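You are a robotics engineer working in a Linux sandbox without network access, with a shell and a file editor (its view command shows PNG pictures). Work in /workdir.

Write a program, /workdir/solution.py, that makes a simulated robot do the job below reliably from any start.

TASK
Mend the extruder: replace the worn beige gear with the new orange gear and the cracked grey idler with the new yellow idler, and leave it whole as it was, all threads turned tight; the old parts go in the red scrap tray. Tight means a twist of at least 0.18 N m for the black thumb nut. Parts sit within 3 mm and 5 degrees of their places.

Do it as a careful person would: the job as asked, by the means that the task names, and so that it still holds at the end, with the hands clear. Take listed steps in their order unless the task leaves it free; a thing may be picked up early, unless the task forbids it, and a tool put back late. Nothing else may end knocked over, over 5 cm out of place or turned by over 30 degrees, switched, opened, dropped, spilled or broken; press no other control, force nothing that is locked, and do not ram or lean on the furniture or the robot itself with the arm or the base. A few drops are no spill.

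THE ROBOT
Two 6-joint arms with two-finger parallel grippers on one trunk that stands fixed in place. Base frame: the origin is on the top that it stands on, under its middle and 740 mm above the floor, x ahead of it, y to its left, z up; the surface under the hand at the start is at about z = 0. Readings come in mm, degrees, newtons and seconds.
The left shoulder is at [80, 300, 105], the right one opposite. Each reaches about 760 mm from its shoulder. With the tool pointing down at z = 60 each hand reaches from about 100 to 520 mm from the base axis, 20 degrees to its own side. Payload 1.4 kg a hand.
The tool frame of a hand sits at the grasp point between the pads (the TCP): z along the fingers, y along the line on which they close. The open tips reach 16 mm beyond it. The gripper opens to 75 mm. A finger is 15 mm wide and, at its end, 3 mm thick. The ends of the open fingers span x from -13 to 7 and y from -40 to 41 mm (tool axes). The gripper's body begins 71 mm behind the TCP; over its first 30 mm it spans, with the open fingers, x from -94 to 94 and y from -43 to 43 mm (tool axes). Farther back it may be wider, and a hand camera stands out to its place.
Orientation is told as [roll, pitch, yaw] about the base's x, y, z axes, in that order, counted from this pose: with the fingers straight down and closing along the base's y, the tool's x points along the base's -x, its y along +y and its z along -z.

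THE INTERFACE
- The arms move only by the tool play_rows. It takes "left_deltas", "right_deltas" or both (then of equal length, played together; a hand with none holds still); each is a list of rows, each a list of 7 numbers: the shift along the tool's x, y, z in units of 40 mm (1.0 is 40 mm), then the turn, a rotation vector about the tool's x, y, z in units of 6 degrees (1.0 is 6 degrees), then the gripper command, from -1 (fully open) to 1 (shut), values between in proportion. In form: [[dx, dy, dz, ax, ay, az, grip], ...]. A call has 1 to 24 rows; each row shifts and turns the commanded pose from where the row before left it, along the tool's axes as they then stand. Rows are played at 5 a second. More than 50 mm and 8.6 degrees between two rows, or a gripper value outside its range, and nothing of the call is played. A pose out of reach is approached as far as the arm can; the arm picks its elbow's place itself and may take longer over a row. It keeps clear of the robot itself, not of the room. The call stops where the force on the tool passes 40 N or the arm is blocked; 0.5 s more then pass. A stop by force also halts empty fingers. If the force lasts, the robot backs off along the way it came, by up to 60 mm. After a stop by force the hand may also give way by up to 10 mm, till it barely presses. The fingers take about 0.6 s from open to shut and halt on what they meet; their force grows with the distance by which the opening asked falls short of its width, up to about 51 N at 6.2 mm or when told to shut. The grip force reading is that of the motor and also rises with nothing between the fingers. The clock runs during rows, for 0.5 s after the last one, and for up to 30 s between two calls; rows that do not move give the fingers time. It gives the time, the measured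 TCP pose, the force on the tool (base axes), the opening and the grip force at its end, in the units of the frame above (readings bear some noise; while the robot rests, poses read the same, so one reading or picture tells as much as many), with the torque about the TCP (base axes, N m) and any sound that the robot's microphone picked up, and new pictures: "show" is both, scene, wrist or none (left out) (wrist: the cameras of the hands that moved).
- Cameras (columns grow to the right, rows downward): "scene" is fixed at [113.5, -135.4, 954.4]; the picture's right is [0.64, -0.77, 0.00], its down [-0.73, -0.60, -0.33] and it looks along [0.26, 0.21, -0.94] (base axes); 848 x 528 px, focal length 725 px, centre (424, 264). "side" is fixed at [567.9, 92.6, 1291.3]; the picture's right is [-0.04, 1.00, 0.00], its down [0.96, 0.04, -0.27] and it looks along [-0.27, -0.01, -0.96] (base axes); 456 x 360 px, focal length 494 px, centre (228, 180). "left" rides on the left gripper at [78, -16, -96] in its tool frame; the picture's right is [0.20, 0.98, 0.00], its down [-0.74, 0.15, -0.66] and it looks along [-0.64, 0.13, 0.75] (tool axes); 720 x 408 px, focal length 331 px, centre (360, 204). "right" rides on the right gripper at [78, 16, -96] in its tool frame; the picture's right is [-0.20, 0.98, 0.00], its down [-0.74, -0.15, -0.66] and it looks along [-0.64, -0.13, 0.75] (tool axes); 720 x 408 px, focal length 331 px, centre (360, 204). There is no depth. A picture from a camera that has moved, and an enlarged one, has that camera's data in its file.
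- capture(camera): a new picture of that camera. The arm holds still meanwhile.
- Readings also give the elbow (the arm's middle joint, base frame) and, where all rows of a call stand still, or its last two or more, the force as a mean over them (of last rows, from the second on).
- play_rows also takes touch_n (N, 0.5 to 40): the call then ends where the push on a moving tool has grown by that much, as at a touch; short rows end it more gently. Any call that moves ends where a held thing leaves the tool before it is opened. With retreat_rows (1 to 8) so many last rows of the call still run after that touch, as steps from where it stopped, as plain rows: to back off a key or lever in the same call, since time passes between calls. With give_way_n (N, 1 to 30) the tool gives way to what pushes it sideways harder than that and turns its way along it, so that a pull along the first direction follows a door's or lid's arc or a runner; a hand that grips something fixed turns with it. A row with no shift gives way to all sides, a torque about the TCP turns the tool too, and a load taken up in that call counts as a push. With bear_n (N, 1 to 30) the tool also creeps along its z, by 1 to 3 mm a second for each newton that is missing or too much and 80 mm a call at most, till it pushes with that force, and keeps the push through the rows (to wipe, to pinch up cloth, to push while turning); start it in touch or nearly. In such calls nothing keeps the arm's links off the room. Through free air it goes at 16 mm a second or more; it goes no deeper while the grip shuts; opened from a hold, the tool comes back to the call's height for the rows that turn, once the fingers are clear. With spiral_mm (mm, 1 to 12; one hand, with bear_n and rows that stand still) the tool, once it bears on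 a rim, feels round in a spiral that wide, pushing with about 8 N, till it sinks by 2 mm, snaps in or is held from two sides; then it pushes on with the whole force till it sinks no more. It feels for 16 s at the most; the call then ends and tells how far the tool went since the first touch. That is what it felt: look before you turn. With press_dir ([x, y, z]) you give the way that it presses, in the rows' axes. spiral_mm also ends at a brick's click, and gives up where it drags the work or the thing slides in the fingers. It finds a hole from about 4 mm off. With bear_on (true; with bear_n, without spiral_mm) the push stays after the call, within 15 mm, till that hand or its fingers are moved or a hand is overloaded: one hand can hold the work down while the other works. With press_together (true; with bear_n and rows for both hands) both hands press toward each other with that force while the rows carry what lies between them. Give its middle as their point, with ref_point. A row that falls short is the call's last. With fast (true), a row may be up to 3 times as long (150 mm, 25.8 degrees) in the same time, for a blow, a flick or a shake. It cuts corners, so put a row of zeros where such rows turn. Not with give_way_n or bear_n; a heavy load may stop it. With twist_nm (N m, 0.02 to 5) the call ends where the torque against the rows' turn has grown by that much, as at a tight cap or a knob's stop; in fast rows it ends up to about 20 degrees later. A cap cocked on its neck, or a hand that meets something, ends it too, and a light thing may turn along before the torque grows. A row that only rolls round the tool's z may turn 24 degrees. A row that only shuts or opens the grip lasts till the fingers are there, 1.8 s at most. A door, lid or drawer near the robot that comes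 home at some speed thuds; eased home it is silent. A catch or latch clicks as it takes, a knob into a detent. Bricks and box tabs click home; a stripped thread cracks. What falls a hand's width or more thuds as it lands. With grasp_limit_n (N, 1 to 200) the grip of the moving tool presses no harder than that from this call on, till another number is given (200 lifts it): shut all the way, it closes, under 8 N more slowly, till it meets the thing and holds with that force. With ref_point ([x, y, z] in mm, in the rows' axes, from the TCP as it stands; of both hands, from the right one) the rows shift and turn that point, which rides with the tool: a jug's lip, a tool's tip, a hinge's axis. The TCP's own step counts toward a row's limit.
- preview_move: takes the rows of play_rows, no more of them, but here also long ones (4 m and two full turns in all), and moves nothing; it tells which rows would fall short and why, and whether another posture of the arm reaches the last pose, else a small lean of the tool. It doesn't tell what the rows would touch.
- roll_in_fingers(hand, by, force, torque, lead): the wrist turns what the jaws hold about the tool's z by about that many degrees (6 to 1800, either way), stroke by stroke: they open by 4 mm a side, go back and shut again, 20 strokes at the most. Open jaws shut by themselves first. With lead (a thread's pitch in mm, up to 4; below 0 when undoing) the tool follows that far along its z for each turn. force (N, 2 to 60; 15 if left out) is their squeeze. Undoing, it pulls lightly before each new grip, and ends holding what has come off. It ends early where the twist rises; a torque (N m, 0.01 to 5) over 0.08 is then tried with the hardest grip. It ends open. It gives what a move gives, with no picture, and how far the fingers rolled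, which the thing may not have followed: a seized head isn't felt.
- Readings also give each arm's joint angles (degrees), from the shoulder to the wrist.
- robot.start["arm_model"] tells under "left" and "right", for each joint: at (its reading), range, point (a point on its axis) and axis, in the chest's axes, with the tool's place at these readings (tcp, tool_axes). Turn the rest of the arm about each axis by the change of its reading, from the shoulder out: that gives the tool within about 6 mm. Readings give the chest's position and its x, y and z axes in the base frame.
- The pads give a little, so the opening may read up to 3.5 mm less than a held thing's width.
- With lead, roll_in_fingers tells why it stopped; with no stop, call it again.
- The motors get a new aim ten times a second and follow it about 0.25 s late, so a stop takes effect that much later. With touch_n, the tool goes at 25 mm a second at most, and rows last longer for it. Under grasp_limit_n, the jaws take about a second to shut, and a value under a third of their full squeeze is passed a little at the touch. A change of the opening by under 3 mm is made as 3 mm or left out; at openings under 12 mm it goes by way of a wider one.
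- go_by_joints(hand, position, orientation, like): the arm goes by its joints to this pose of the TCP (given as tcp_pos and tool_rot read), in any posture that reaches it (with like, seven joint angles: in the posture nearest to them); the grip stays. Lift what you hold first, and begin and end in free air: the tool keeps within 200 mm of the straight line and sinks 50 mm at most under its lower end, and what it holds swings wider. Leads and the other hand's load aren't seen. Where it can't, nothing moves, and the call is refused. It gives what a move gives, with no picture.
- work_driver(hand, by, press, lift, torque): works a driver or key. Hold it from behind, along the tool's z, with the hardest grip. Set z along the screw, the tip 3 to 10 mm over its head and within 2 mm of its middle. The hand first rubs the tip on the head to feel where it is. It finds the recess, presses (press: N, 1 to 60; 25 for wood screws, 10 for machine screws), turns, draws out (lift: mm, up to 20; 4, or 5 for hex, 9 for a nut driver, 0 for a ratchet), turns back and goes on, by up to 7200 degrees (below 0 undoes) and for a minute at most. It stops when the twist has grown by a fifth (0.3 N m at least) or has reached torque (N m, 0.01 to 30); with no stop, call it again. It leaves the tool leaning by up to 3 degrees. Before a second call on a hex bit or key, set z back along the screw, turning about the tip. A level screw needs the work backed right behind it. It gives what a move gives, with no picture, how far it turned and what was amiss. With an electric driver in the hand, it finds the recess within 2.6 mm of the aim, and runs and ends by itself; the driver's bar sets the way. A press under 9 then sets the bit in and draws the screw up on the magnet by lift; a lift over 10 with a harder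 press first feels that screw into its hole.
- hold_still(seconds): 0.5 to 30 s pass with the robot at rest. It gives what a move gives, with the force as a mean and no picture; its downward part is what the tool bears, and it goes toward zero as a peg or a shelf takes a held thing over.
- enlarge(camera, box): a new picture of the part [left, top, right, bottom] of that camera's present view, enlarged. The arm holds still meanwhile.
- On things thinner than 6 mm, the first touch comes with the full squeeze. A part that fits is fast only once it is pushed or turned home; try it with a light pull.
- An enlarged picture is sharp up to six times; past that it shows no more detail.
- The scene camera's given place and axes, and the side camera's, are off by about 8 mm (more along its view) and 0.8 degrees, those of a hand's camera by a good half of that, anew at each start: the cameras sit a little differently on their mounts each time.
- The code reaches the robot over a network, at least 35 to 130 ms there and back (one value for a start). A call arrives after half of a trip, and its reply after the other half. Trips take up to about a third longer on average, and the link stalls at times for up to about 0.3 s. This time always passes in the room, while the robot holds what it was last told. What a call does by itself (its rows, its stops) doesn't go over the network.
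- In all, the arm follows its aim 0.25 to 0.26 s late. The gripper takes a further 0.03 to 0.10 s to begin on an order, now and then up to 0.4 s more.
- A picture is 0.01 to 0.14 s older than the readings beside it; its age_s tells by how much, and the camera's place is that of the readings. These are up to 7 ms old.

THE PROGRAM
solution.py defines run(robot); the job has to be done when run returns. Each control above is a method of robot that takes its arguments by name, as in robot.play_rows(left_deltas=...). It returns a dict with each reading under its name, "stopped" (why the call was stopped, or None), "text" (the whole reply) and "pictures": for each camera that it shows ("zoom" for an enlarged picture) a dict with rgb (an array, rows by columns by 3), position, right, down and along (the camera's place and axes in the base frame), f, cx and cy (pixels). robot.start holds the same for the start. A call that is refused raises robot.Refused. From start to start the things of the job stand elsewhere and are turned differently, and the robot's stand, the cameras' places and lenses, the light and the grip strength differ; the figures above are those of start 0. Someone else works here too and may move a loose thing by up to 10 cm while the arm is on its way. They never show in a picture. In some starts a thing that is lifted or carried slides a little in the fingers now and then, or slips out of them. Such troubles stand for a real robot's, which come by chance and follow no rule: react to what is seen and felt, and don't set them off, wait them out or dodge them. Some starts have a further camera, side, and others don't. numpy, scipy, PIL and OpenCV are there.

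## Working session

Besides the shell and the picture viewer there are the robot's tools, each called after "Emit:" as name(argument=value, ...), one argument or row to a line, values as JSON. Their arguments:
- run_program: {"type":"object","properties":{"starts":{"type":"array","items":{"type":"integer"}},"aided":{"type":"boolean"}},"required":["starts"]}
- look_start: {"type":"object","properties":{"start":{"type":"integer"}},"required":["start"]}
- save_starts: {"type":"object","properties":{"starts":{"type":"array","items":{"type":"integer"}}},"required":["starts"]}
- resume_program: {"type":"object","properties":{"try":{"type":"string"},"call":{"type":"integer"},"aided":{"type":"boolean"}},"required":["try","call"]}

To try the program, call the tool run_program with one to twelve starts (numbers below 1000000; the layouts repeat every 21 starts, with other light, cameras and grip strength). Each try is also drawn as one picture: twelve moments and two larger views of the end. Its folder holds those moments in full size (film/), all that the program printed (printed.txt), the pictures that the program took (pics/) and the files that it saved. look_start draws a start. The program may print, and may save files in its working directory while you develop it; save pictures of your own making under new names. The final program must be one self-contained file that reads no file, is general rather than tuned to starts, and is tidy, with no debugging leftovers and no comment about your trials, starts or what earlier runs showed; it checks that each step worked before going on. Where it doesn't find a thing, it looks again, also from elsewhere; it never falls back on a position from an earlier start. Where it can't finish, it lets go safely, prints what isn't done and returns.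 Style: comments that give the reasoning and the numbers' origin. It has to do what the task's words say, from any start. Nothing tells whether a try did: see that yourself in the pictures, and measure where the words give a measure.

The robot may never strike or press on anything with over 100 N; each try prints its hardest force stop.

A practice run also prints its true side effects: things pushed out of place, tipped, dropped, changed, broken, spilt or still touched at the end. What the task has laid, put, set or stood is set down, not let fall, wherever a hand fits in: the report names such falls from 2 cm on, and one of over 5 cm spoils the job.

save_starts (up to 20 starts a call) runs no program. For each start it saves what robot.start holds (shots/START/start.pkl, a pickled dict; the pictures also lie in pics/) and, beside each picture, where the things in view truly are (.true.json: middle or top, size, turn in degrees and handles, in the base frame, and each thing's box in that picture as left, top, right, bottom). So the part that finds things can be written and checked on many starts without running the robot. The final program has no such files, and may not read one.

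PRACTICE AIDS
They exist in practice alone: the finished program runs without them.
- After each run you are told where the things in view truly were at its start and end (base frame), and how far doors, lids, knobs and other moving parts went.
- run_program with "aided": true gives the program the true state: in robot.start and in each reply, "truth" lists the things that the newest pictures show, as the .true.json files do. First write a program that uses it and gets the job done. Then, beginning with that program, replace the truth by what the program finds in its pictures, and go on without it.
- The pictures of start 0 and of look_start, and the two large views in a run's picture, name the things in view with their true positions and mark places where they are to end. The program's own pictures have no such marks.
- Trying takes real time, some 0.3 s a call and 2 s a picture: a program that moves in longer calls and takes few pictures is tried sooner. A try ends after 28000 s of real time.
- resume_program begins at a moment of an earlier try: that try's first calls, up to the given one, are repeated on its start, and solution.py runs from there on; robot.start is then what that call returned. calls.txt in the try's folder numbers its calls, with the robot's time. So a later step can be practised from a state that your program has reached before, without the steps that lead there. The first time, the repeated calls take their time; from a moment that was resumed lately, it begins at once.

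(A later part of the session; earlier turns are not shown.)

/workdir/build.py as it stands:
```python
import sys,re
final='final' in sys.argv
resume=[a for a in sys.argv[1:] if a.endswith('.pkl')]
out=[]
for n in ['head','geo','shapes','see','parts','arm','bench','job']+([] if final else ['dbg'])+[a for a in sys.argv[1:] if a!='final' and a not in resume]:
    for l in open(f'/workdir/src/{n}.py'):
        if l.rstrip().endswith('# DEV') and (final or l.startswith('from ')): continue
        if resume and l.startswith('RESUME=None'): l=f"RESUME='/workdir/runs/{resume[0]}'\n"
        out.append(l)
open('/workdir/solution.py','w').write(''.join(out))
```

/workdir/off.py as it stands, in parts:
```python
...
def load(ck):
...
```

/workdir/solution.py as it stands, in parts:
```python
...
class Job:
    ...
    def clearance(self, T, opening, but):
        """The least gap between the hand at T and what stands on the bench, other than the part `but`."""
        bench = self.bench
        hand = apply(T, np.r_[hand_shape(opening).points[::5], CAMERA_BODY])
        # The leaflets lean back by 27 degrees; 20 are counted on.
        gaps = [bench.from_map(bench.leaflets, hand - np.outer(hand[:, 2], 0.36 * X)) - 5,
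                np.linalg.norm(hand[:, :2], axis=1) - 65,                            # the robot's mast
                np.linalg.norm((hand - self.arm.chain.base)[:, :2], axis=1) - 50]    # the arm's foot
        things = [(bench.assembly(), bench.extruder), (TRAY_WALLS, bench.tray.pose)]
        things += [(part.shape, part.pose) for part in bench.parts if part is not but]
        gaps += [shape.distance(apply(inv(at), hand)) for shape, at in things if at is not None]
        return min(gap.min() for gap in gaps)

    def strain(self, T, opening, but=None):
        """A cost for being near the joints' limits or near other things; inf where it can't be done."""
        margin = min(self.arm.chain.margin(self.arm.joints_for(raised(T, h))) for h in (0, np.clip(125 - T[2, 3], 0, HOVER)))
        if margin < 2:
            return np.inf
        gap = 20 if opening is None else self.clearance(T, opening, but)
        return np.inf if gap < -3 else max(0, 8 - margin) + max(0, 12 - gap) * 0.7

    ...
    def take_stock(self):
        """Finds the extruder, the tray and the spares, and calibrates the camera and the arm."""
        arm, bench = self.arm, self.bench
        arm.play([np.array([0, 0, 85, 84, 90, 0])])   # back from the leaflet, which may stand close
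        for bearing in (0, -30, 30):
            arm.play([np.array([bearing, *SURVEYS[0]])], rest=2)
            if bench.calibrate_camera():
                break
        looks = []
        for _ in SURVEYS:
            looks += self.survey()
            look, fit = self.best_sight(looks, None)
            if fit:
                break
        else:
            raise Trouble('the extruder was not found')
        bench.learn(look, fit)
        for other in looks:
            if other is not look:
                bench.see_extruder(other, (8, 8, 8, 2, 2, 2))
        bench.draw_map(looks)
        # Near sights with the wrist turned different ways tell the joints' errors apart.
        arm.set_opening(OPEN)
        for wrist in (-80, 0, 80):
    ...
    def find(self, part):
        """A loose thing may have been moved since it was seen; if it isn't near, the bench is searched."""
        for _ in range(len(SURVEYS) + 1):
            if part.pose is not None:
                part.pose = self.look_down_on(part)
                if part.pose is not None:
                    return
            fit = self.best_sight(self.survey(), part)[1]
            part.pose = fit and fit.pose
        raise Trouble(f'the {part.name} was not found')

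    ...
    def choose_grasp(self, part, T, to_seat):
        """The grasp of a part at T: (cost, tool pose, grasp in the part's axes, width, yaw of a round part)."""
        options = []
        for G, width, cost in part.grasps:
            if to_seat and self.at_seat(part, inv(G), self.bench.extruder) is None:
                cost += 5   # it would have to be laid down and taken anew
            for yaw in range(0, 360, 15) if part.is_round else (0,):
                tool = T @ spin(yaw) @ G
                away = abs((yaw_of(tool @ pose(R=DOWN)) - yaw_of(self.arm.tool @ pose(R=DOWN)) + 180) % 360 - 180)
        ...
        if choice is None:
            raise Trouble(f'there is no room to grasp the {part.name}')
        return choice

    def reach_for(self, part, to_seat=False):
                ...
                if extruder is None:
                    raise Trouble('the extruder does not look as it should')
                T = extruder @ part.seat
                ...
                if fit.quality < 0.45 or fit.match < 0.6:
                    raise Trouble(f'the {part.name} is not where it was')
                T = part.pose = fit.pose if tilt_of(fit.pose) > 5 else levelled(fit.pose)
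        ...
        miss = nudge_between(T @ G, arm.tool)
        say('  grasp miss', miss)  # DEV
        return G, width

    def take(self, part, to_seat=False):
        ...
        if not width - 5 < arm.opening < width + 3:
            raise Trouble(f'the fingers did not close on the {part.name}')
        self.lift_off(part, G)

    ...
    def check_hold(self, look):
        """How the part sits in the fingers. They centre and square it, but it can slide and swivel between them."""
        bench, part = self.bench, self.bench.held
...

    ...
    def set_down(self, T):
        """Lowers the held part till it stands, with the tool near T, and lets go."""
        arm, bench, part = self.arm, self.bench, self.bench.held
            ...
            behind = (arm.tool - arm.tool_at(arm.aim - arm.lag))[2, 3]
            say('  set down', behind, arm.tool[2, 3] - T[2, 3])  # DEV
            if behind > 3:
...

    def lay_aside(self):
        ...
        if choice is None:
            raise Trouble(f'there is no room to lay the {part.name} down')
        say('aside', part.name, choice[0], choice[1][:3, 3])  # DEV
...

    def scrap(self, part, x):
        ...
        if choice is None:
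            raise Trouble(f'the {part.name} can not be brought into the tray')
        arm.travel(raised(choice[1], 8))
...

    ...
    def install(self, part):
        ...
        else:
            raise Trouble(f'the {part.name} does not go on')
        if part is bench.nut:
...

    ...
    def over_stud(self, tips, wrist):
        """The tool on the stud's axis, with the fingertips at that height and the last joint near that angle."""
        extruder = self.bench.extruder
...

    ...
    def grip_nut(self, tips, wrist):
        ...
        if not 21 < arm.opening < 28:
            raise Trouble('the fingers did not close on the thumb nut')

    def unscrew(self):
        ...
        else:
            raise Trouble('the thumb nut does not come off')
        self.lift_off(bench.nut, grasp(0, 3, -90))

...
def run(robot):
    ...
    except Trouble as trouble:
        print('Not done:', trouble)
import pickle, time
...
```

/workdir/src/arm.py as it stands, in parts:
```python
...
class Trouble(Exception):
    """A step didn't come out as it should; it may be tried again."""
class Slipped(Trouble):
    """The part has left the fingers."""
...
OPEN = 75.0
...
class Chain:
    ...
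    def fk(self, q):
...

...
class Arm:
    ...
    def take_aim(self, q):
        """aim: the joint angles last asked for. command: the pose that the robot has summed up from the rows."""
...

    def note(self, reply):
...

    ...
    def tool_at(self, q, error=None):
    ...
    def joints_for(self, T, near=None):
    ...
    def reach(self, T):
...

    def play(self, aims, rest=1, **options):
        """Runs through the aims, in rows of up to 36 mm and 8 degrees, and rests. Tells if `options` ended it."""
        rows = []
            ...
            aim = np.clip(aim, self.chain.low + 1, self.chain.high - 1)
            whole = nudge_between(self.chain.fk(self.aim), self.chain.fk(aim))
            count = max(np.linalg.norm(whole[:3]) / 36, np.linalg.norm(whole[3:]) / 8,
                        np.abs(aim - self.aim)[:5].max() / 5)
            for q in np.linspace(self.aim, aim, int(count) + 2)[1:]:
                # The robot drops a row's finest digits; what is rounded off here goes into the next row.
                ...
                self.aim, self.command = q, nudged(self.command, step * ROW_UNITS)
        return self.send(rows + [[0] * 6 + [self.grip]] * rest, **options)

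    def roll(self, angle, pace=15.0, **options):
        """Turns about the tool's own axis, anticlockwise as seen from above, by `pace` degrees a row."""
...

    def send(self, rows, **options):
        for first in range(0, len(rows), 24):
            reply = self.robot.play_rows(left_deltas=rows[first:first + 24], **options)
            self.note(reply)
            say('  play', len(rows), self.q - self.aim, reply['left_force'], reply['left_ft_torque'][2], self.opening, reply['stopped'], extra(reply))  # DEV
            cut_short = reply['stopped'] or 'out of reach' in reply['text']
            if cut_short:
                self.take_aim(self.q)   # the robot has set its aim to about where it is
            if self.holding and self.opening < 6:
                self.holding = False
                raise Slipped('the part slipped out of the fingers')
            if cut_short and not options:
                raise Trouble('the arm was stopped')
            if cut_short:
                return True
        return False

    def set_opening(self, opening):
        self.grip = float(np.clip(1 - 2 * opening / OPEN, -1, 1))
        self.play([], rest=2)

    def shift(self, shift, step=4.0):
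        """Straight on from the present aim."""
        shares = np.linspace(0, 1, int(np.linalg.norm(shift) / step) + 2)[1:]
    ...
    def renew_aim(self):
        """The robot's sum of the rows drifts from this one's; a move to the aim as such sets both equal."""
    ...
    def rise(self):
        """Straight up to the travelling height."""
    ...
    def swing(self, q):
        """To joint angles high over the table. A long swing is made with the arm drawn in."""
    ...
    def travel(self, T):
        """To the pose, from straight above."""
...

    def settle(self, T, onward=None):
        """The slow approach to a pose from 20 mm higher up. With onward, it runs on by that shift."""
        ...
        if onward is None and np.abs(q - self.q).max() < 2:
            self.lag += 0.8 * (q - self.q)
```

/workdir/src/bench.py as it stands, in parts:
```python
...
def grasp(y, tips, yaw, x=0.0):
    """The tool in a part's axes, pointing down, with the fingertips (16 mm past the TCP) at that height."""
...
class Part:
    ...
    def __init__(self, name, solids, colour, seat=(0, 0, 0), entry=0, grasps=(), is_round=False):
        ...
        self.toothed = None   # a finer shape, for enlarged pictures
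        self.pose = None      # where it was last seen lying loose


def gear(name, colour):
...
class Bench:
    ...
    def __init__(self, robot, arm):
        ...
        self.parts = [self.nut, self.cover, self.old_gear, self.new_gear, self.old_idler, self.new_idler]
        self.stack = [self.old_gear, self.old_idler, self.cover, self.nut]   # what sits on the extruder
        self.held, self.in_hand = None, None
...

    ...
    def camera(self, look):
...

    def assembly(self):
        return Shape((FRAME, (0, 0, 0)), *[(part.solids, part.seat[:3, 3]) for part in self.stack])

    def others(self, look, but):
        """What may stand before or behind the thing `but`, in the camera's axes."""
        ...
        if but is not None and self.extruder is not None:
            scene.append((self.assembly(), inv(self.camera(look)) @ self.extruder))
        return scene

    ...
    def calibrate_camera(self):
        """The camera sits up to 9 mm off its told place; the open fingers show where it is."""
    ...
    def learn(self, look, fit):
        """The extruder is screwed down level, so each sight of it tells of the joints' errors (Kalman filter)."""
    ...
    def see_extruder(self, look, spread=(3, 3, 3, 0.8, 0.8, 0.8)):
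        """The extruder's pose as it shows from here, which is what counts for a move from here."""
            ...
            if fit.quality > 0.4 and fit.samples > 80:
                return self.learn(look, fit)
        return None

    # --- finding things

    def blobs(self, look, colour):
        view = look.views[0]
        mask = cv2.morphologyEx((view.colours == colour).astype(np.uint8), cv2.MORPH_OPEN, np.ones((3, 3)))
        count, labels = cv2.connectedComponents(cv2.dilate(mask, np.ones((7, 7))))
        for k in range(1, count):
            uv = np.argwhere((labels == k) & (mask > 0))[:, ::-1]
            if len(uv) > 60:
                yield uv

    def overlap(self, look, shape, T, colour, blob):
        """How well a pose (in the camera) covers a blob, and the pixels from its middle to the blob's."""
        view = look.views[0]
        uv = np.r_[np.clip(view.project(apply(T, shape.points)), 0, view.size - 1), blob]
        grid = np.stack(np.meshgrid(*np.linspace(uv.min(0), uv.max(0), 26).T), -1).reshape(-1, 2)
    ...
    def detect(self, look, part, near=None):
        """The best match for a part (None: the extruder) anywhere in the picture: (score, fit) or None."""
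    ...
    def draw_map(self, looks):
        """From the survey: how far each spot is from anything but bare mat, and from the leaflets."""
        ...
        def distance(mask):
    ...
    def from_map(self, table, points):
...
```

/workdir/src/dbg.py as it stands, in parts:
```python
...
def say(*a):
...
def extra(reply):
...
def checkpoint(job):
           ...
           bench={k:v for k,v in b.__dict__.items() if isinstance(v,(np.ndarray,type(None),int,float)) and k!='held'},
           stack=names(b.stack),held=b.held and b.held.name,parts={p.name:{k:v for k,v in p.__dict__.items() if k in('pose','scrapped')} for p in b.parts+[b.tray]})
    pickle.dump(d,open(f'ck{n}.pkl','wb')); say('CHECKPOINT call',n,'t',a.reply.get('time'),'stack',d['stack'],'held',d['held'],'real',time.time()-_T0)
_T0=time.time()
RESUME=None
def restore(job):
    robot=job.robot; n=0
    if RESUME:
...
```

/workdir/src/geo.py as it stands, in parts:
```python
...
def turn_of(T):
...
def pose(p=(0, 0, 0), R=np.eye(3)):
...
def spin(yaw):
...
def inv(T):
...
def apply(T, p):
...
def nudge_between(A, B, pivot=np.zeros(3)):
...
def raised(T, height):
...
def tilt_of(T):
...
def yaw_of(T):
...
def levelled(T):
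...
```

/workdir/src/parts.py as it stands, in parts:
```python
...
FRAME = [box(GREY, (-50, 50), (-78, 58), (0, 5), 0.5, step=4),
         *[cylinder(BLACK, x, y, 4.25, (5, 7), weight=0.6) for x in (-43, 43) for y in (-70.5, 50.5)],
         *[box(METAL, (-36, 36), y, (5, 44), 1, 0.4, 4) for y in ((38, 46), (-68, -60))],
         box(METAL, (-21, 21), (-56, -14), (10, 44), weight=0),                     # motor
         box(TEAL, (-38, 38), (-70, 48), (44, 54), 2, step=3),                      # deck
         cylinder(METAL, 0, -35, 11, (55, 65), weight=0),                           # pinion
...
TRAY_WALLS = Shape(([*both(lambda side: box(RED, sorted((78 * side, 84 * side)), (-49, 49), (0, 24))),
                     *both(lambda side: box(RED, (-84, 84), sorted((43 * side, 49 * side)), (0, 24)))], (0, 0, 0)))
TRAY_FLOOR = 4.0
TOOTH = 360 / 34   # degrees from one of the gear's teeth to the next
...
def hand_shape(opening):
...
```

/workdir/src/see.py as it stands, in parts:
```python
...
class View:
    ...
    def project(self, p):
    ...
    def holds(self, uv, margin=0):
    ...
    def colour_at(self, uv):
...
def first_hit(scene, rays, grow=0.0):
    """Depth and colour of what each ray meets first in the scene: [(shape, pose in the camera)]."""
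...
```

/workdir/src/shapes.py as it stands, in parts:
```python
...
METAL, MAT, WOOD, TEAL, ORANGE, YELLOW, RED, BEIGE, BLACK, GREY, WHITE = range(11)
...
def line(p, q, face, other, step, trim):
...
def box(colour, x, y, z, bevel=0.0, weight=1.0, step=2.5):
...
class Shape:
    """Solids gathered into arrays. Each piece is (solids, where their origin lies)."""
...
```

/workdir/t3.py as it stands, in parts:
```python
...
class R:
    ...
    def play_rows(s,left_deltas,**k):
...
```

```bash
cd /workdir
cp src/job.py old/job_v1.py
python3 - <<'EOF'
p='src/arm.py'; s=open(p).read()
s=s.replace("""            whole = nudge_between(self.chain.fk(self.aim), self.chain.fk(aim))
            count = max(np.linalg.norm(whole[:3]) / 36, np.linalg.norm(whole[3:]) / 8,
                        np.abs(aim - self.aim)[:5].max() / 5)
""","""            whole, turns = nudge_between(self.chain.fk(self.aim), self.chain.fk(aim)), aim - self.aim
            count = max(np.linalg.norm(whole[:3]) / 36, np.linalg.norm(whole[3:]) / 7.5,
                        np.abs(turns[:5]).max() / 5, abs(turns[5] - turns[0]) / 7)
""")
a=s.index("    def send(self"); b=s.index("    def set_opening")
s=s[:a]+'''    def send(self, rows, **options):
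        for first in range(0, len(rows), 24):
            try:
                reply = self.robot.play_rows(left_deltas=rows[first:first + 24], **options)
            except self.robot.Refused as refusal:
                self.take_aim(self.q)
                self.renew_aim()
                raise Trouble(f'a move was refused ({refusal})')
            self.note(reply)
            say('  play', len(rows), self.q - self.aim, reply['left_force'], reply['left_ft_torque'][2], self.opening, reply['stopped'], extra(reply))  # DEV
            why = reply['stopped'] or ('out of reach' if 'out of reach' in reply['text'] else '')
            if why:
                self.take_aim(self.q)   # the robot has set its aim to about where it is
            if self.holding and (self.opening < 6 or 'left the tool' in why):
                self.holding = False
                raise Slipped('it slipped out of the fingers')
            if why and not (options and 'torque' in why):
                raise Trouble(f'the arm was stopped ({why})')
            if why:
                return True
        return False

'''+s[b:]
s=s.replace('''Runs through the aims, in rows of up to 36 mm and 8 degrees, and rests. Tells if `options` ended it."""''','''Runs through the aims, in rows of up to 36 mm and 7.5 degrees, and rests."""''')
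s=s.replace("def play(self, aims, rest=1, **options):","def play(self, aims, rest=1):").replace("        return self.send(rows + [[0] * 6 + [self.grip]] * rest, **options)","        self.send(rows + [[0] * 6 + [self.grip]] * rest)")
s=s.replace("self.lag += 0.8 * (q - self.q)","self.lag += 0.6 * (q - self.q)")
s=s.replace("""    def settle(self, T, onward=None):""","""    def settle_within(self, T, slack, tries=5):
        \"\"\"Joints stick and slip by chance, so the approach is made again till it comes out close enough.\"\"\"
        for _ in range(tries):
            self.settle(T)
            if self.is_at(T, slack):
                break

    def is_at(self, T, slack):
        miss = nudge_between(T, self.tool)
        say('  miss', miss)  # DEV
        return np.linalg.norm(miss[:2]) < slack and abs(miss[2]) < 4 and np.abs(miss[3:]).max() < 1.5 * slack

    def settle(self, T, onward=None):""")
open(p,'w').write(s)

p='src/bench.py'; s=open(p).read()
s=s.replace("""    def assembly(self):
        return Shape((FRAME, (0, 0, 0)), *[(part.solids, part.seat[:3, 3]) for part in self.stack])
""","""    def assembly(self, but=None):
        return Shape((FRAME, (0, 0, 0)), *[(part.solids, part.seat[:3, 3]) for part in self.stack if part is not but])
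""")
s=s.replace("scene.append((self.assembly(), inv(self.camera(look)) @ self.extruder))","scene.append((self.assembly(but), inv(self.camera(look)) @ self.extruder))")
s=s.replace("""                return self.learn(look, fit)
        return None
""","""                return self.learn(look, fit)
        return None

    def see_seated(self, look, part, extruder):
        \"\"\"A part's pose on the stud or the pins, which leave it free to stay high; None if it isn't there.\"\"\"
        fits = [self.fit(look, part, extruder @ raised(part.seat, height), [0.5, 0.5, 2, 1, 1, 0.01 if part.is_round else 1])
                for height in (0, 4, 8)]
        fit = max(fits, key=lambda f: f.quality)
        return fit.pose if fit.quality > 0.45 and (fit.match > 0.5 or part.colour in (GREY, BEIGE)) else None

    def is_bare(self, look, centre, radius):
        \"\"\"Is all that shows of this round patch of the table bare mat, lit or in shadow?\"\"\"
        grid = np.stack(np.meshgrid(*[np.linspace(-1, 1, 15)] * 2, [0]), -1).reshape(-1, 3)
        p = apply(inv(self.camera(look)), centre + radius * grid[np.linalg.norm(grid, axis=1) <= 1])
        p = p[look.views[0].holds(look.views[0].project(p))]
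        p = p[np.isinf(first_hit(self.others(look, None), p / p[:, 2:], 4.0)[0])]
        return np.isin(look.views[0].colour_at(look.views[0].project(p)), (MAT, BLACK), invert=True).sum() < 12
""")
open(p,'w').write(s)
EOF
cat > src/job.py <<'EOF'
from bench import *  # DEV


# ------------------------------------------------------------------------------------------------
# Handling: finding, taking, laying down and fitting one part
# ------------------------------------------------------------------------------------------------

# Joints 2 to 6 for looking round, with the camera 320 mm up; the others show what the first hides.
SURVEYS = [(-20, 100, 85, 105, -60), (-10, 90, 85, 105, -75), (-30, 110, 85, 105, -60)]
HOVER = 25.0   # over a grasp, the fingertips are then at least 12 mm above the part
SLACK = 16.0   # the fingers open this much wider than the part
CAMERA_BODY = box(BLACK, (60, 97), (-36, 4), (-116, -76), step=20).edges[:, 0]


class Handler:
    def __init__(self, robot):
        self.robot, self.arm = robot, Arm(robot)
        self.bench = Bench(robot, self.arm)
        self.surveys = 0

    # --- choosing poses

    def clearance(self, T, opening, but):
        """The least gap between the hand at T and what stands on the bench, other than the part `but`."""
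        bench = self.bench
        hand = apply(T, np.r_[hand_shape(opening).points[::5], CAMERA_BODY])
        # The leaflets lean back by 27 degrees; 20 are counted on.
        gaps = [bench.from_map(bench.leaflets, hand - np.outer(hand[:, 2], 0.36 * X)) - 5,
                np.linalg.norm(hand[:, :2], axis=1) - 65,                            # the robot's mast
                np.linalg.norm((hand - self.arm.chain.base)[:, :2], axis=1) - 50]    # the arm's foot
        things = [(bench.assembly(), bench.extruder), (TRAY_WALLS, bench.tray.pose)]
        things += [(part.shape, part.pose) for part in bench.parts if part is not but]
        gaps += [shape.distance(apply(inv(at), hand)) for shape, at in things if at is not None]
        return min(gap.min() for gap in gaps)

    def strain(self, T, opening, but=None):
        """A cost for being near the joints' limits or near other things; inf where it can't be done."""
        arm = self.arm
        margin = min(arm.chain.margin(arm.joints_for(raised(T, h))) for h in (0, np.clip(125 - T[2, 3], 0, HOVER)))
        if margin < 2:
            return np.inf
        gap = 20 if opening is None else self.clearance(T, min(opening, OPEN), but)
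        return np.inf if gap < -3 else max(0, 8 - margin) + max(0, 12 - gap) * 0.7

    def cheapest(self, options, but=None):
        """Of options (cost, tool pose, opening or None, ...), the one of least cost and strain, or None."""
        best, least = None, np.inf
        for option in sorted(options, key=lambda o: o[0]):
            if option[0] >= least:
                break
            total = option[0] + self.strain(option[1], option[2], but)
            if total < least:
                best, least = option, total
        return best

    def seat_for(self, part, in_hand):
        """The pose in the extruder in which the arm can seat a part held like this, or None."""
        # A round part may be turned, a gear by whole teeth.
        seats = [part.seat @ spin(k * TOOTH) for k in ((0, 8, -8, 17) if part.is_round else (0,))]
        choice = self.cheapest([(k, self.bench.extruder @ seat @ inv(in_hand), None, seat) for k, seat in enumerate(seats)])
        return choice and choice[3]

    def over_stud(self, tips, wrist):
        """The tool on the stud's axis, with the fingertips at that height and the last joint near that angle."""
        extruder = self.bench.extruder
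        bearing = np.degrees(np.arctan2(*(extruder[:3, 3] - self.arm.chain.base)[1::-1]))
        return extruder @ grasp(0, tips, bearing + wrist - yaw_of(extruder))

    # --- finding things

    def survey(self):
        arm, posture = self.arm, SURVEYS[self.surveys % len(SURVEYS)]
        self.surveys += 1
        arm.swing(np.array([arm.aim[0], *posture]))
        if not arm.holding:
            arm.set_opening(3)   # shut, the fingers hide least
        looks = []
        for bearing in np.linspace(-75, 75, 6) * (1 if arm.aim[0] < 0 else -1):
            arm.play([np.array([bearing, *posture])], rest=2)
            looks.append(self.bench.look())
        return looks

    def best_sight(self, looks, part):
        QUIET[0] = True  # DEV
        score, look, fit = max(((s, look, fit) for look in looks for s, fit in [self.bench.detect(look, part)]),
                               key=lambda found: found[0])
        QUIET[0] = False  # DEV
        say('sight', part and part.name, score, fit and fit.pose[:3, 3], fit and np.r_[yaw_of(fit.pose), tilt_of(fit.pose)])  # DEV
        return (look, fit) if score > 0.4 else (None, None)

    def take_stock(self):
        """Finds the extruder, the tray and the spares, and calibrates the camera and the arm."""
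        arm, bench = self.arm, self.bench
        arm.play([np.array([0, 0, 85, 84, 90, 0])])   # back from the leaflet, which may stand close
        arm.set_opening(OPEN)
        for bearing in (0, -30, 30):
            arm.play([np.array([bearing, *SURVEYS[0]])], rest=2)
            if bench.calibrate_camera():
                break
        looks = []
        for _ in SURVEYS:
            looks += self.survey()
            look, fit = self.best_sight(looks, None)
            if fit:
                break
        else:
            raise Trouble('the extruder was not found')
        bench.learn(look, fit)
        for other in looks:
            if other is not look:
                bench.see_extruder(other, (8, 8, 8, 2, 2, 2))
        bench.draw_map(looks)
        # Near sights with the wrist turned different ways tell the joints' errors apart.
        arm.set_opening(OPEN)
        for wrist in (80, 0, -80):
            T = self.over_stud(115, wrist)
            if self.strain(T, OPEN) < np.inf:
                arm.travel(T)
                arm.settle(T)
                bench.see_extruder(bench.look(), (8, 8, 8, 2, 2, 2))
        bench.draw_map(looks)
        for part in (bench.tray, bench.new_gear, bench.new_idler):
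            fit = self.best_sight(looks, part)[1]
            part.pose = fit and fit.pose

    def look_down_on(self, spot):
        """A look from straight over a spot of the table, with all that is held well above everything."""
        arm, options = self.arm, []
        for yaw in range(0, 360, 30):
            q = arm.reach(pose(spot * [1, 1, 0]) @ grasp(0, 130 if arm.holding else 118, yaw))
            q[3] = min(q[3], arm.chain.high[3] - 4)
            options.append((abs(q[5] - arm.aim[5]) / 90, arm.tool_at(q), OPEN))
        choice = self.cheapest(options)
        if choice is None:
            return None
        arm.travel(choice[1])
        if not arm.holding:
            arm.set_opening(OPEN)
        arm.settle(choice[1])
        return self.bench.look()

    def find(self, part):
        """A loose thing may have been moved since it was seen; if it isn't near, the bench is searched."""
        for searches_left in range(len(SURVEYS), -1, -1):
            if part.pose is not None:
                middle = apply(part.pose, part.shape.middle)
                look = self.look_down_on(middle)
                score, fit = self.bench.detect(look, part, middle) if look else (0, None)
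                say('down on', part.name, score, fit and fit.pose[:3, 3], fit and np.r_[yaw_of(fit.pose), tilt_of(fit.pose)])  # DEV
                part.pose = fit.pose if score > 0.4 else None
            if part.pose is not None:
                return
            if searches_left:
                fit = self.best_sight(self.survey(), part)[1]
                part.pose = fit and fit.pose
        raise Trouble(f'the {part.name} was not found')

    def inspect(self, part):
        """A close look at a part's seat: the extruder's pose, and the part's (None if it isn't there)."""
        bench = self.bench
        look = bench.look(apply(bench.extruder @ part.seat, part.shape.points))
        extruder = bench.see_extruder(look)
        if extruder is None:
            raise Trouble('the extruder does not look as it should')
        found = bench.see_seated(look, part, extruder)
        say('  seated', part.name, found is not None and nudge_between(extruder @ part.seat, found))  # DEV
        return extruder, found

    # --- taking a part

    def hover_over_seated(self, part):
        """Over a part on the extruder. Gives the tool's pose for the grasp, the grasp and its width."""
        arm, bench = self.arm, self.bench
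        seat = bench.extruder @ part.seat
        choice = self.cheapest([(cost, seat @ G, None, G, width) for G, width, cost in part.grasps])
        if choice is None:
            raise Trouble(f'the {part.name} is out of reach')
        _, T, _, G, width = choice
        arm.travel(raised(T, HOVER))
        arm.set_opening(width + SLACK)
        arm.settle_within(raised(T, HOVER), 2.5)
        extruder, found = self.inspect(part)
        if found is None:
            bench.stack.remove(part)
            raise Trouble(f'the {part.name} is not on its seat')
        if part is bench.old_gear:   # turned like this one, the new gear will mesh with the pinion
            bench.new_gear.seat = part.seat @ spin(yaw_of(inv(extruder @ part.seat) @ found))
        return raised(extruder @ part.seat @ G, max((found - extruder @ part.seat)[2, 3], 0)), G, width

    def hover_over_loose(self, part, to_seat):
        arm, bench = self.arm, self.bench
        self.find(part)
        options = []
        for G, width, cost in part.grasps:
            if to_seat and self.seat_for(part, inv(G)) is None:
                cost += 5   # it would have to be laid down and taken anew
            for yaw in range(0, 360, 15) if part.is_round else (0,):
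                T = part.pose @ spin(yaw) @ G
                away = abs((yaw_of(T @ inv(arm.tool)) + 180) % 360 - 180)
                options.append((cost + part.is_round * away / 90, T, width + SLACK, G, width))
        choice = self.cheapest(options, part)
        if choice is None:
            raise Trouble(f'there is no room to grasp the {part.name}')
        _, T, _, G, width = choice
        back = pose((0, 0, -HOVER))
        arm.travel(T @ back)
        arm.set_opening(width + SLACK)
        for _ in range(4):
            arm.settle_within(T @ back, 1.5, 3)
            look = bench.look(apply(T @ inv(G), part.shape.points))
            fit = bench.fit(look, part, T @ inv(G), [4, 4, 4, 4, 4, 0.01 if part.is_round else 4])
            if fit.quality < 0.45 or fit.match < 0.6:
                raise Trouble(f'the {part.name} is not where it was')
            part.pose = fit.pose if tilt_of(fit.pose) > 5 else levelled(fit.pose)
            T, before = part.pose @ G, T
            if np.abs(nudge_between(before, T)).max() < 3:
                break
        return T, G, width

    def take(self, part, to_seat=False):
        arm = self.arm
        seated = part in self.bench.stack
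        T, G, width = self.hover_over_seated(part) if seated else self.hover_over_loose(part, to_seat)
        arm.settle(T @ pose((0, 0, -HOVER)), onward=HOVER * T[:3, 2])
        short = -nudge_between(T, arm.tool)[2]
        if short > 1.5:
            arm.shift(min(short, 5) * T[:3, 2])
        say('  grasp miss', short, nudge_between(T, arm.tool))  # DEV
        arm.set_opening(0)
        say('  width', arm.opening)  # DEV
        if not width - 5 < arm.opening < width + 3:
            raise Trouble(f'the fingers did not close on the {part.name}')
        self.lift(part, G)

    def lift(self, part, G):
        arm, bench = self.arm, self.bench
        arm.holding, bench.held, bench.in_hand = True, part, inv(G)
        if part in bench.stack:
            bench.stack.remove(part)
            part.pose = bench.extruder @ part.seat
            arm.shift((part.entry + 8) * Z, 3)
        else:
            arm.shift(25 * Z)
        arm.rise()
        part.pose = None
        self.check_hold(self.look_at_held())

    def look_at_held(self):
        return self.bench.look(apply(self.arm.tool @ self.bench.in_hand, self.bench.held.shape.points))

    def check_hold(self, look):
        """How the part sits in the fingers. They centre and square it, but it can slide and swivel between them."""
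        bench, part = self.bench, self.bench.held
        across = np.abs(bench.in_hand[1, :3])
        tool, best = self.arm.tool_at(look.q), None
        for widen in (1, 2.5):
            spread = np.r_[widen * (4 - 3.2 * across), widen * (1.2 + 5 * across)]
            spread[5] *= 0.001 if part.is_round else 1
            fit = bench.fit(look, part, tool @ bench.in_hand, spread)
            best = fit if best is None or fit.quality > best.quality else best
            if best.quality > 0.55:
                break
        if best.quality > 0.4:
            bench.in_hand = inv(tool) @ best.pose
        say('  in hand', part.name, best.quality, bench.in_hand[:3, 3], turn_of(bench.in_hand @ part.grasps[0][0]))  # DEV
        return best.quality > 0.4

    # --- laying a part down

    def let_go(self):
        arm = self.arm
        arm.holding, self.bench.held = False, None
        arm.set_opening(arm.opening + SLACK)
        arm.shift(-HOVER * arm.tool[:3, 2])

    def set_down(self, T):
        """Lowers the held part till it stands, with the tool near T, and lets go."""
        arm, bench, part = self.arm, self.bench, self.bench.held
        arm.travel(raised(T, 8))
        arm.settle(raised(T, 8), onward=-10 * Z)
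        for _ in range(4):
            # Friction alone keeps the tool up to 5 mm over its aim; more shows that the part stands.
            behind = (arm.tool - arm.tool_at(arm.aim - arm.lag))[2, 3]
            say('  set down', behind, arm.tool[2, 3] - T[2, 3])  # DEV
            if behind > 5.5:
                break
            arm.shift(-4 * Z, 2)
        arm.shift(max(behind - 2, 0) * Z)
        part.pose = levelled(arm.tool @ bench.in_hand)
        self.let_go()

    def free_spot(self):
        """The tool's pose for laying the held part on bare mat, turned so that it can be taken up for its seat."""
        arm, bench, part = self.arm, self.bench, self.bench.held
        cells = np.argwhere(bench.room[::2, ::2] > part.radius + 12) * 2
        spots = np.c_[cells * bench.CELL + bench.CORNER, np.zeros(len(cells))]
        room = bench.room[tuple(cells.T)]
        for other in bench.parts:
            if other.pose is not None:
                gap = np.linalg.norm((spots - apply(other.pose, other.shape.middle))[:, :2], axis=1) - other.radius
                room = np.minimum(room, gap)
        # Best are spots near the extruder, at the arm's middle reach, with 35 mm to spare all round.
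        costs = (np.linalg.norm(spots - bench.extruder[:3, 3], axis=1) / 100
                 + np.abs(np.linalg.norm(spots - arm.chain.base, axis=1) - 260) / 60
                 + np.maximum(part.radius + 35 - room, 0) / 8)
        options = []
        for k in [k for k in np.argsort(costs) if room[k] > part.radius + 12][:40]:
            for yaw in range(-180, 180, 30):
                lying = pose(spots[k]) @ spin(yaw_of(bench.extruder) + yaw) @ pose(-part.shape.middle * [1, 1, 0])
                options.append((costs[k] + abs(yaw) / 90, lying @ inv(bench.in_hand), arm.opening + SLACK, spots[k]))
        choice = self.cheapest(options, part)
        if choice is None:
            raise Trouble(f'there is no room to lay the {part.name} down')
        say('aside', part.name, choice[0], choice[3])  # DEV
        return choice[1], choice[3]

    def lay_aside(self):
        arm, bench = self.arm, self.bench
        for _ in range(3):
            T, spot = self.free_spot()
            arm.travel(raised(T, arm.TRAVEL_HEIGHT - T[2, 3]))
            if bench.is_bare(bench.look(), spot, bench.held.radius + 5):
                break
            say('  not bare')  # DEV
            bench.draw_map(self.survey())   # something was put there meanwhile
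        self.set_down(T)

    def scrap(self):
        """Into the tray: the idler at its far end, the gear at its near end."""
        arm, bench, part = self.arm, self.bench, self.bench.held
        self.find(bench.tray)
        tray = levelled(bench.tray.pose)
        tray[2, 3] = 0
        bench.tray.pose = tray = tray @ spin(180 * (tray[:3, 0] @ (tray[:3, 3] - arm.chain.base) < 0))
        things = [(TRAY_WALLS, tray)] + [(p.shape, p.pose) for p in bench.parts if p.pose is not None]
        options = []
        for x, y in np.ndindex(13, 3):
            spot = np.array([8 * x - 48, 8 * y - 8, TRAY_FLOOR])
            for yaw in range(-180, 180, 30):
                lying = tray @ pose(spot) @ spin(yaw) @ pose(-part.shape.middle * [1, 1, 0])
                points = apply(lying, part.shape.points[::4])
                gap = min(shape.distance(apply(inv(at), points)).min() for shape, at in things)
                cost = abs(spot[0] - (-48 if part.is_round else 30)) / 10 + abs(yaw) / 120 + max(10 - gap, 0) / 2
                options.append((cost, lying @ inv(bench.in_hand), arm.opening + SLACK))
        choice = self.cheapest(options, part)
        if choice is None:
            raise Trouble(f'the {part.name} can not be brought into the tray')
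        self.set_down(choice[1])
        fit = bench.fit(bench.look(apply(part.pose, part.shape.points)), part, part.pose, [3, 3, 3, 2, 2, 3])
        if fit.quality > 0.3:
            part.pose = fit.pose
        say('  scrapped', fit.quality, apply(inv(tray) @ part.pose, part.shape.middle))  # DEV

    # --- fitting a part

    def line_up(self, seat, height):
        """Hovers with the held part over its seat till the camera shows them in line. Gives the tool's pose when seated."""
        arm, bench = self.arm, self.bench
        T = bench.extruder @ seat @ inv(bench.in_hand)
        arm.travel(raised(T, height))
        for slack in (1.5, 0.6, 0.6, 0.6, 0.9):
            arm.settle_within(raised(T, height), slack)
            look = self.look_at_held()
            extruder = bench.see_extruder(look, (2, 2, 2, 0.6, 0.6, 0.6)) if self.check_hold(look) else None
            if extruder is None:
                raise Trouble(f'the {bench.held.name} can not be lined up with its seat')
            T = extruder @ seat @ inv(bench.in_hand)
            if arm.is_at(raised(T, height), 0.8):
                break
        return T

    def push_down(self, T, height, end):
        """Lowers the tool from that height over T till it is held up by about 8 N. Gives the height left."""
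        arm = self.arm
        while True:
            step = np.clip(height - end + 9, 4, 8)
            arm.shift(-step * Z, 2)
            height -= step
            left = arm.tool[2, 3] - T[2, 3]
            say('  push', height, left, nudge_between(T, arm.tool), arm.reply['left_force'])  # DEV
            if left - height > 9 or height < end - 12:
                return left, left - height

    def put_on(self, seat, end=0.0):
        """Brings the held part down over the stud or the pins, to `end` mm over its seat."""
        arm, part = self.arm, self.bench.held
        # A gear that stands on the pinion's teeth is tried a third of a tooth either way.
        for turn in (0, 0, 1, -1, 0, 1, -1):
            T = self.line_up(seat @ spin(turn * TOOTH / 3 if part.toothed else 0), part.entry + 6)
            left, pressed = self.push_down(T, part.entry + 6, end)
            if left < end + 2.5:
                arm.shift((pressed - 3) * Z)
                return
            arm.shift((pressed + part.entry + 8 - left) * Z, 3)
        raise Trouble(f'the {part.name} does not go on')

    def install(self, seat):
        bench, part = self.bench, self.bench.held
        self.put_on(seat)
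        self.let_go()
        bench.stack.append(part)
        extruder, found = self.inspect(part)
        if found is None or (found - extruder @ part.seat)[2, 3] > 2:
            part.astray = True
            raise Trouble(f'the {part.name} is not down on its seat')


# ------------------------------------------------------------------------------------------------
# The job
# ------------------------------------------------------------------------------------------------

class Job(Handler):
    STROKE = 220.0     # the wrist can turn through 236 degrees
    PITCH = 1.0        # the stud is an M6
    THREAD = 5.5       # how high over its seat the nut stands where the thread begins
    NUT_TIPS = 93.0    # the fingertips then hold 8 mm of the nut's rim and pass 5 mm over the cover
    TIGHT = 0.5        # N m as read. The wrist's friction is about 0.1 of it, which leaves twice the 0.18 asked for

    def __init__(self, robot):
        super().__init__(robot)
        self.stocked = self.tight = False

    # --- the nut

    def tips(self):
        return apply(inv(self.bench.extruder) @ self.arm.tool, 16 * Z)[2]

    def nut_height(self, wrist):
        """Goes over the stud and sees how high the nut stands over its seat."""
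        arm, bench = self.arm, self.bench
        T = self.over_stud(self.NUT_TIPS + HOVER, wrist)
        if np.abs(nudge_between(T, arm.tool)).max() > 20:
            arm.travel(T)
        arm.set_opening(44)
        arm.settle_within(T, 2.5)
        extruder, found = self.inspect(bench.nut)
        if found is None:
            bench.stack.remove(bench.nut)
            raise Trouble('the thumb nut is not on the stud')
        return (found - extruder @ bench.nut.seat)[2, 3]

    def grip_nut(self, height, wrist):
        """Takes the nut from 12 mm higher up, where the hand can turn freely."""
        arm = self.arm
        arm.renew_aim()
        tips = self.NUT_TIPS + 0.7 * max(height, 0)
        arm.settle(self.over_stud(tips + 12, wrist), onward=-12 * Z)
        if self.tips() < self.NUT_TIPS - 2:
            arm.shift(6 * Z, 2)
        say('  at nut', height, nudge_between(self.over_stud(tips, wrist), arm.tool))  # DEV
        arm.set_opening(0)
        if not 21 < arm.opening < 28:
            raise Trouble('the fingers did not close on the thumb nut')
        return tips

    def unscrew(self):
        """Stroke by stroke, each with a pull of about 8 N to feel whether the nut has come off."""
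        arm, half = self.arm, self.STROKE / 2
        self.tight = False
        height = self.nut_height(-half)
        while height < self.THREAD + 3:
            tips = self.grip_nut(height, -half)
            arm.roll(self.STROKE)
            height += self.PITCH * self.STROKE / 360
            before = self.tips()
            arm.play([arm.reach(self.over_stud(tips + h, half)) for h in (2, 5, 8, 12)])
            say('  pull', height, before, self.tips(), arm.reply['left_force'], arm.opening)  # DEV
            if self.tips() - before > 1.8:
                arm.shift(6 * Z, 2)
                if self.tips() - before > 6:
                    return self.lift(self.bench.nut, grasp(0, 3, -90))
            arm.set_opening(44)
            arm.roll(-self.STROKE, 22)
        raise Trouble('the thumb nut does not come off')

    def start_nut(self):
        """Sets the nut on the stud and gives it its first stroke, under a light push so that the thread takes."""
        arm, bench = self.arm, self.bench
        held = inv(bench.extruder) @ self.over_stud(0, self.STROKE / 2) @ bench.in_hand
        self.put_on(bench.nut.seat @ spin(yaw_of(held)), self.THREAD)
        arm.shift(-4 * Z)
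        arm.roll(-self.STROKE)
        self.let_go()
        bench.stack.append(bench.nut)

    def screw_down(self):
        """Stroke by stroke till the twist rises, then on in steps of 3 degrees, each worth 0.05 N m."""
        arm, half = self.arm, self.STROKE / 2
        height = self.nut_height(half)
        for _ in range(int((max(height, 0) + 2) / self.PITCH * 360 / self.STROKE) + 1):
            self.grip_nut(height, half)
            start = arm.aim[5]
            if arm.roll(-self.STROKE, 10, twist_nm=0.2):
                # The pads rock over the nut's ridges, so the twist may dip for some steps.
                for _ in range(min(15, int((arm.aim[5] - arm.chain.low[5] - 4) / 3))):
                    arm.roll(-3, 1.5)
                    say('  wind', arm.q[5], arm.reply['left_ft_torque'][2], self.tips(), arm.opening)  # DEV
                    if arm.reply['left_ft_torque'][2] > self.TIGHT:
                        return self.check_tight()
            turned = start - arm.aim[5]
            height -= self.PITCH * turned / 360
            arm.set_opening(44)
            arm.shift(11 * Z)
            arm.roll(turned, 22)
        raise Trouble('the thumb nut does not get tight')

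    def check_tight(self):
        """The twist counts if the fingers had the nut alone and it is down on the cover."""
        arm = self.arm
        on_nut = 21 < arm.opening < 28 and self.tips() > self.NUT_TIPS - 4
        arm.roll(3)   # takes the wind-up out of the wrist
        arm.set_opening(44)
        arm.shift(HOVER * Z)
        height = self.nut_height(np.clip(arm.aim[5], -100, 100))
        if height > 2:
            self.bench.nut.astray = True
            raise Trouble('the thumb nut has jammed on the thread')
        self.tight = on_nut

    # --- what comes next

    def in_tray(self, part):
        tray = self.bench.tray.pose
        if tray is None or part.pose is None:
            return False
        return (np.abs(apply(inv(tray) @ part.pose, part.shape.middle)) < [70, 36, 35]).all()

    def left_to_do(self):
        bench = self.bench
        jobs = [f'the {part.name} is not in the scrap tray' for part in bench.old if not self.in_tray(part)]
        jobs += [f'the {part.name} is not fitted' for k, part in enumerate(bench.whole)
                 if bench.stack[:k + 1] != bench.whole[:k + 1] or part.astray]
        return jobs + ['the thumb nut is not tight'] * (not self.tight)

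    def step(self):
        """Does the one thing that comes next as matters stand."""
        bench = self.bench
        stack, held = bench.stack, bench.held
        in_order = stack == bench.whole[:len(stack)] and not any(part.astray for part in stack)
        wanted = bench.whole[len(stack)] if in_order and len(stack) < len(bench.whole) else None
        unscrapped = [part for part in bench.old if not self.in_tray(part)]
        if not self.stocked:
            self.take_stock()
            self.stocked = True
        elif held in bench.old:
            self.scrap()
        elif held and held is wanted and (seat := self.seat_for(held, bench.in_hand)) is not None:
            self.start_nut() if held is bench.nut else self.install(seat)
        elif held:
            self.lay_aside()
        elif not in_order:
            top = stack[-1]
            self.unscrew() if top is bench.nut else self.take(top)
            top.astray = False
        elif unscrapped:
            self.take(unscrapped[0])
        elif wanted:
            self.take(wanted, to_seat=True)
        else:
            self.screw_down()

    def recover(self):
        """After trouble: the hand goes up, open unless it holds a part."""
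        arm, bench = self.arm, self.bench
        if bench.held and not arm.holding:
            bench.held.pose = arm.tool @ bench.in_hand
            bench.held = None
        if not arm.holding and arm.grip > 0.9:
            arm.set_opening(arm.opening + SLACK)
        arm.rise()

    def mend(self):
        troubles = 0
        for _ in range(60):
            if not self.left_to_do() or troubles > 12:
                break
            try:
                if troubles and self.shaken:
                    self.recover()
                self.shaken = False
                self.step()
            except Trouble as trouble:
                print('Trouble:', trouble)
                say('TROUBLE', trouble)  # DEV
                troubles, self.shaken = troubles + 1, True
                if troubles > MAXT: break  # DEV
            checkpoint(self)  # DEV

    def finish(self):
        """Leaves the hand empty and clear of everything."""
        try:
            self.recover()
            if self.bench.held:
                self.lay_aside()
            self.arm.swing(np.array([self.arm.aim[0], *SURVEYS[0]]))
        except Trouble as trouble:
            print('Trouble:', trouble)


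def run(robot):
    job = Job(robot)
    job = restore(job)  # DEV
    job.mend()
    job.finish()
    left = job.left_to_do()
    print('Not done: ' + '; '.join(left) if left else 'Done.')
EOF
python3 - <<'EOF'
p='/workdir/src/bench.py'; s=open(p).read()
s=s.replace("        self.pose = None      # where it was last seen lying loose\n","        self.pose = None      # where it was last seen lying loose\n        self.astray = False   # it is on the extruder, but has to come off again\n")
s=s.replace("        self.stack = [self.old_gear","        self.old = [self.old_idler, self.old_gear]\n        self.whole = [self.new_gear, self.new_idler, self.cover, self.nut]\n        self.stack = [self.old_gear")
open(p,'w').write(s)
p='/workdir/src/arm.py'; s=open(p).read()
s=s.replace("self.grip = float(np.clip(1 - 2 * opening / OPEN, -1, 1))","self.grip = float(np.clip(1 - 2 * opening / OPEN, -1, 1))")
open(p,'w').write(s)
p='/workdir/src/dbg.py'; s=open(p).read()
s=s.replace("if k in('pose','scrapped')","if k in('pose','astray','seat')").replace("RESUME=None\n","RESUME=None\nMAXT=4\n")
open(p,'w').write(s)
EOF
cat > lg.sh <<'EOF'
#!/bin/bash
# lg.sh [run|-] [pattern] [width]
d=/workdir/runs/$1; [ "$1" = "-" ] && d=/workdir/runs/$(ls /workdir/runs | tail -1)
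echo $d; grep -E "${2:-CHECK|TROUBLE|refused}" $d/log.txt | cut -c1-${3:-170}
EOF
python3 build.py && python3 -c "
import os,sys; sys.path.insert(0,'/workdir'); os.chdir('/tmp'); import solution"
```

```text
(no output)
```

Emit:
run_program(
  starts=[1,2],
)

```text
start 1: the program ran to its end; ended at 683 s after 438 calls; force stops 0; side effects: none; picture: runs/021_start1/film.png
truly, at the start (base frame, mm): orange gear middle [411.0, 230.0, 19.0], turned 24.0 degrees; yellow idler middle [378.0, 127.0, 6.0], turned 62.0 degrees; extruder cover middle [280.0, 120.0, 84.0], turned -90.0 degrees; black thumb nut middle [280.0, 130.0, 94.0], turned -90.0 degrees; worn beige gear middle [280.0, 130.0, 67.0], turned -90.0 degrees; cracked grey idler middle [280.0, 155.0, 73.0], turned -90.0 degrees; red scrap tray top [295.0, -28.0, 4.0], turned -90.0 degrees; fan bridge middle [425.0, -330.0, 23.0], turned -90.0 degrees; bridge rest middle [425.0, -330.0, 6.0], turned -90.0 degrees; spares board middle [312.0, 252.0, 11.0], turned -91.0 degrees; stepper driver middle [340.0, -178.0, 18.0], turned -90.0 degrees; controller leaflet middle [579.0, -330.0, 133.0], turned -90.0 degrees; stepper driver middle [290.0, -178.0, 18.0], turned -90.0 degrees; stepper driver middle [340.0, -126.0, 18.0], turned -90.0 degrees; driver holder middle [290.0, -152.0, 6.0], turned -90.0 degrees; stepper driver middle [290.0, -126.0, 18.0], turned -90.0 degrees
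truly, at the end (base frame, mm): orange gear middle [280.0, 130.0, 67.0], turned 57.0 degrees; yellow idler middle [280.0, 155.0, 73.0], turned -90.0 degrees; extruder cover middle [280.0, 120.0, 84.0], turned -90.0 degrees; black thumb nut middle [180.0, 77.0, 7.0], turned -158.0 degrees; worn beige gear middle [251.0, -27.0, 16.0], turned -95.0 degrees; cracked grey idler middle [316.0, -27.0, 10.0], turned -90.0 degrees; red scrap tray top [291.0, -28.0, 4.0], turned -90.0 degrees; fan bridge middle [425.0, -330.0, 23.0], turned -90.0 degrees; bridge rest middle [425.0, -330.0, 6.0], turned -90.0 degrees; stepper driver middle [340.0, -178.0, 18.0], turned -90.0 degrees; controller leaflet middle [579.0, -330.0, 133.0], turned -90.0 degrees; stepper driver middle [290.0, -178.0, 18.0], turned -90.0 degrees; motor pinion middle [280.0, 95.0, 60.0], turned to 0.0 degrees (shut 0.0, open 360.0); stepper driver middle [340.0, -126.0, 18.0], turned -90.0 degrees; driver holder middle [290.0, -152.0, 6.0], turned -90.0 degrees; stepper driver middle [290.0, -126.0, 18.0], turned -90.0 degrees
truly, parts that move: motor pinion turns from 0 (shut) to 360 (open) degrees: 0 at the start, 0 to 0 on the way, 0 at the end
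Trouble: the thumb nut is not where it was
Trouble: the thumb nut is not where it was
Trouble: the thumb nut is not where it was
Trouble: the thumb nut is not where it was
Trouble: the thumb nut is not where it was
Not done: the thumb nut is not fitted; the thumb nut is not tight

start 2: the program ran to its end; ended at 542 s after 311 calls; force stops 0; side effects: none; picture: runs/021_start2/film.png
truly, at the start (base frame, mm): orange gear middle [385.0, 367.0, 12.0], turned 142.0 degrees; yellow idler middle [167.0, 200.0, 6.0], turned 19.0 degrees; extruder cover middle [280.0, 120.0, 84.0], turned -90.0 degrees; black thumb nut middle [280.0, 130.0, 94.0], turned -90.0 degrees; worn beige gear middle [280.0, 130.0, 67.0], turned -90.0 degrees; cracked grey idler middle [280.0, 155.0, 73.0], turned -90.0 degrees; red scrap tray top [295.0, -28.0, 4.0], turned -90.0 degrees; fan bridge middle [425.0, -330.0, 23.0], turned -90.0 degrees; bridge rest middle [425.0, -330.0, 6.0], turned -90.0 degrees; spares board middle [295.0, 280.0, 11.0], turned -90.0 degrees; stepper driver middle [340.0, -178.0, 18.0], turned -90.0 degrees; controller leaflet middle [579.0, -330.0, 133.0], turned -90.0 degrees; stepper driver middle [290.0, -178.0, 18.0], turned -90.0 degrees; stepper driver middle [340.0, -126.0, 18.0], turned -90.0 degrees; driver holder middle [290.0, -152.0, 6.0], turned -90.0 degrees; stepper driver middle [290.0, -126.0, 18.0], turned -90.0 degrees
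truly, at the end (base frame, mm): orange gear middle [280.0, 130.0, 67.0], turned 132.0 degrees; yellow idler middle [167.0, 200.0, 6.0], turned 19.0 degrees; extruder cover middle [81.0, 117.0, 4.0], turned -60.0 degrees; black thumb nut middle [181.0, 87.0, 7.0], turned -158.0 degrees; worn beige gear middle [256.0, -35.0, 16.0], turned -85.0 degrees; cracked grey idler middle [321.0, -27.0, 10.0], turned -90.0 degrees; red scrap tray top [295.0, -28.0, 4.0], turned -90.0 degrees; fan bridge middle [425.0, -330.0, 23.0], turned -90.0 degrees; bridge rest middle [425.0, -330.0, 6.0], turned -90.0 degrees; stepper driver middle [340.0, -178.0, 18.0], turned -90.0 degrees; controller leaflet middle [579.0, -330.0, 133.0], turned -90.0 degrees; stepper driver middle [290.0, -178.0, 18.0], turned -90.0 degrees; motor pinion middle [280.0, 95.0, 60.0], turned to 0.0 degrees (shut 0.0, open 360.0); stepper driver middle [340.0, -126.0, 18.0], turned -90.0 degrees; driver holder middle [290.0, -152.0, 6.0], turned -90.0 degrees; stepper driver middle [290.0, -126.0, 18.0], turned -90.0 degrees
truly, parts that move: motor pinion turns from 0 (shut) to 360 (open) degrees: 0 at the start, 0 to 0 on the way, 0 at the end
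Trouble: the arm was stopped (out of reach)
Trouble: the arm was stopped (out of reach)
Trouble: the arm was stopped (out of reach)
Trouble: the arm was stopped (out of reach)
Trouble: the arm was stopped (out of reach)
Not done: the new idler is not fitted; the cover is not fitted; the thumb nut is not fitted; the thumb nut is not tight
```

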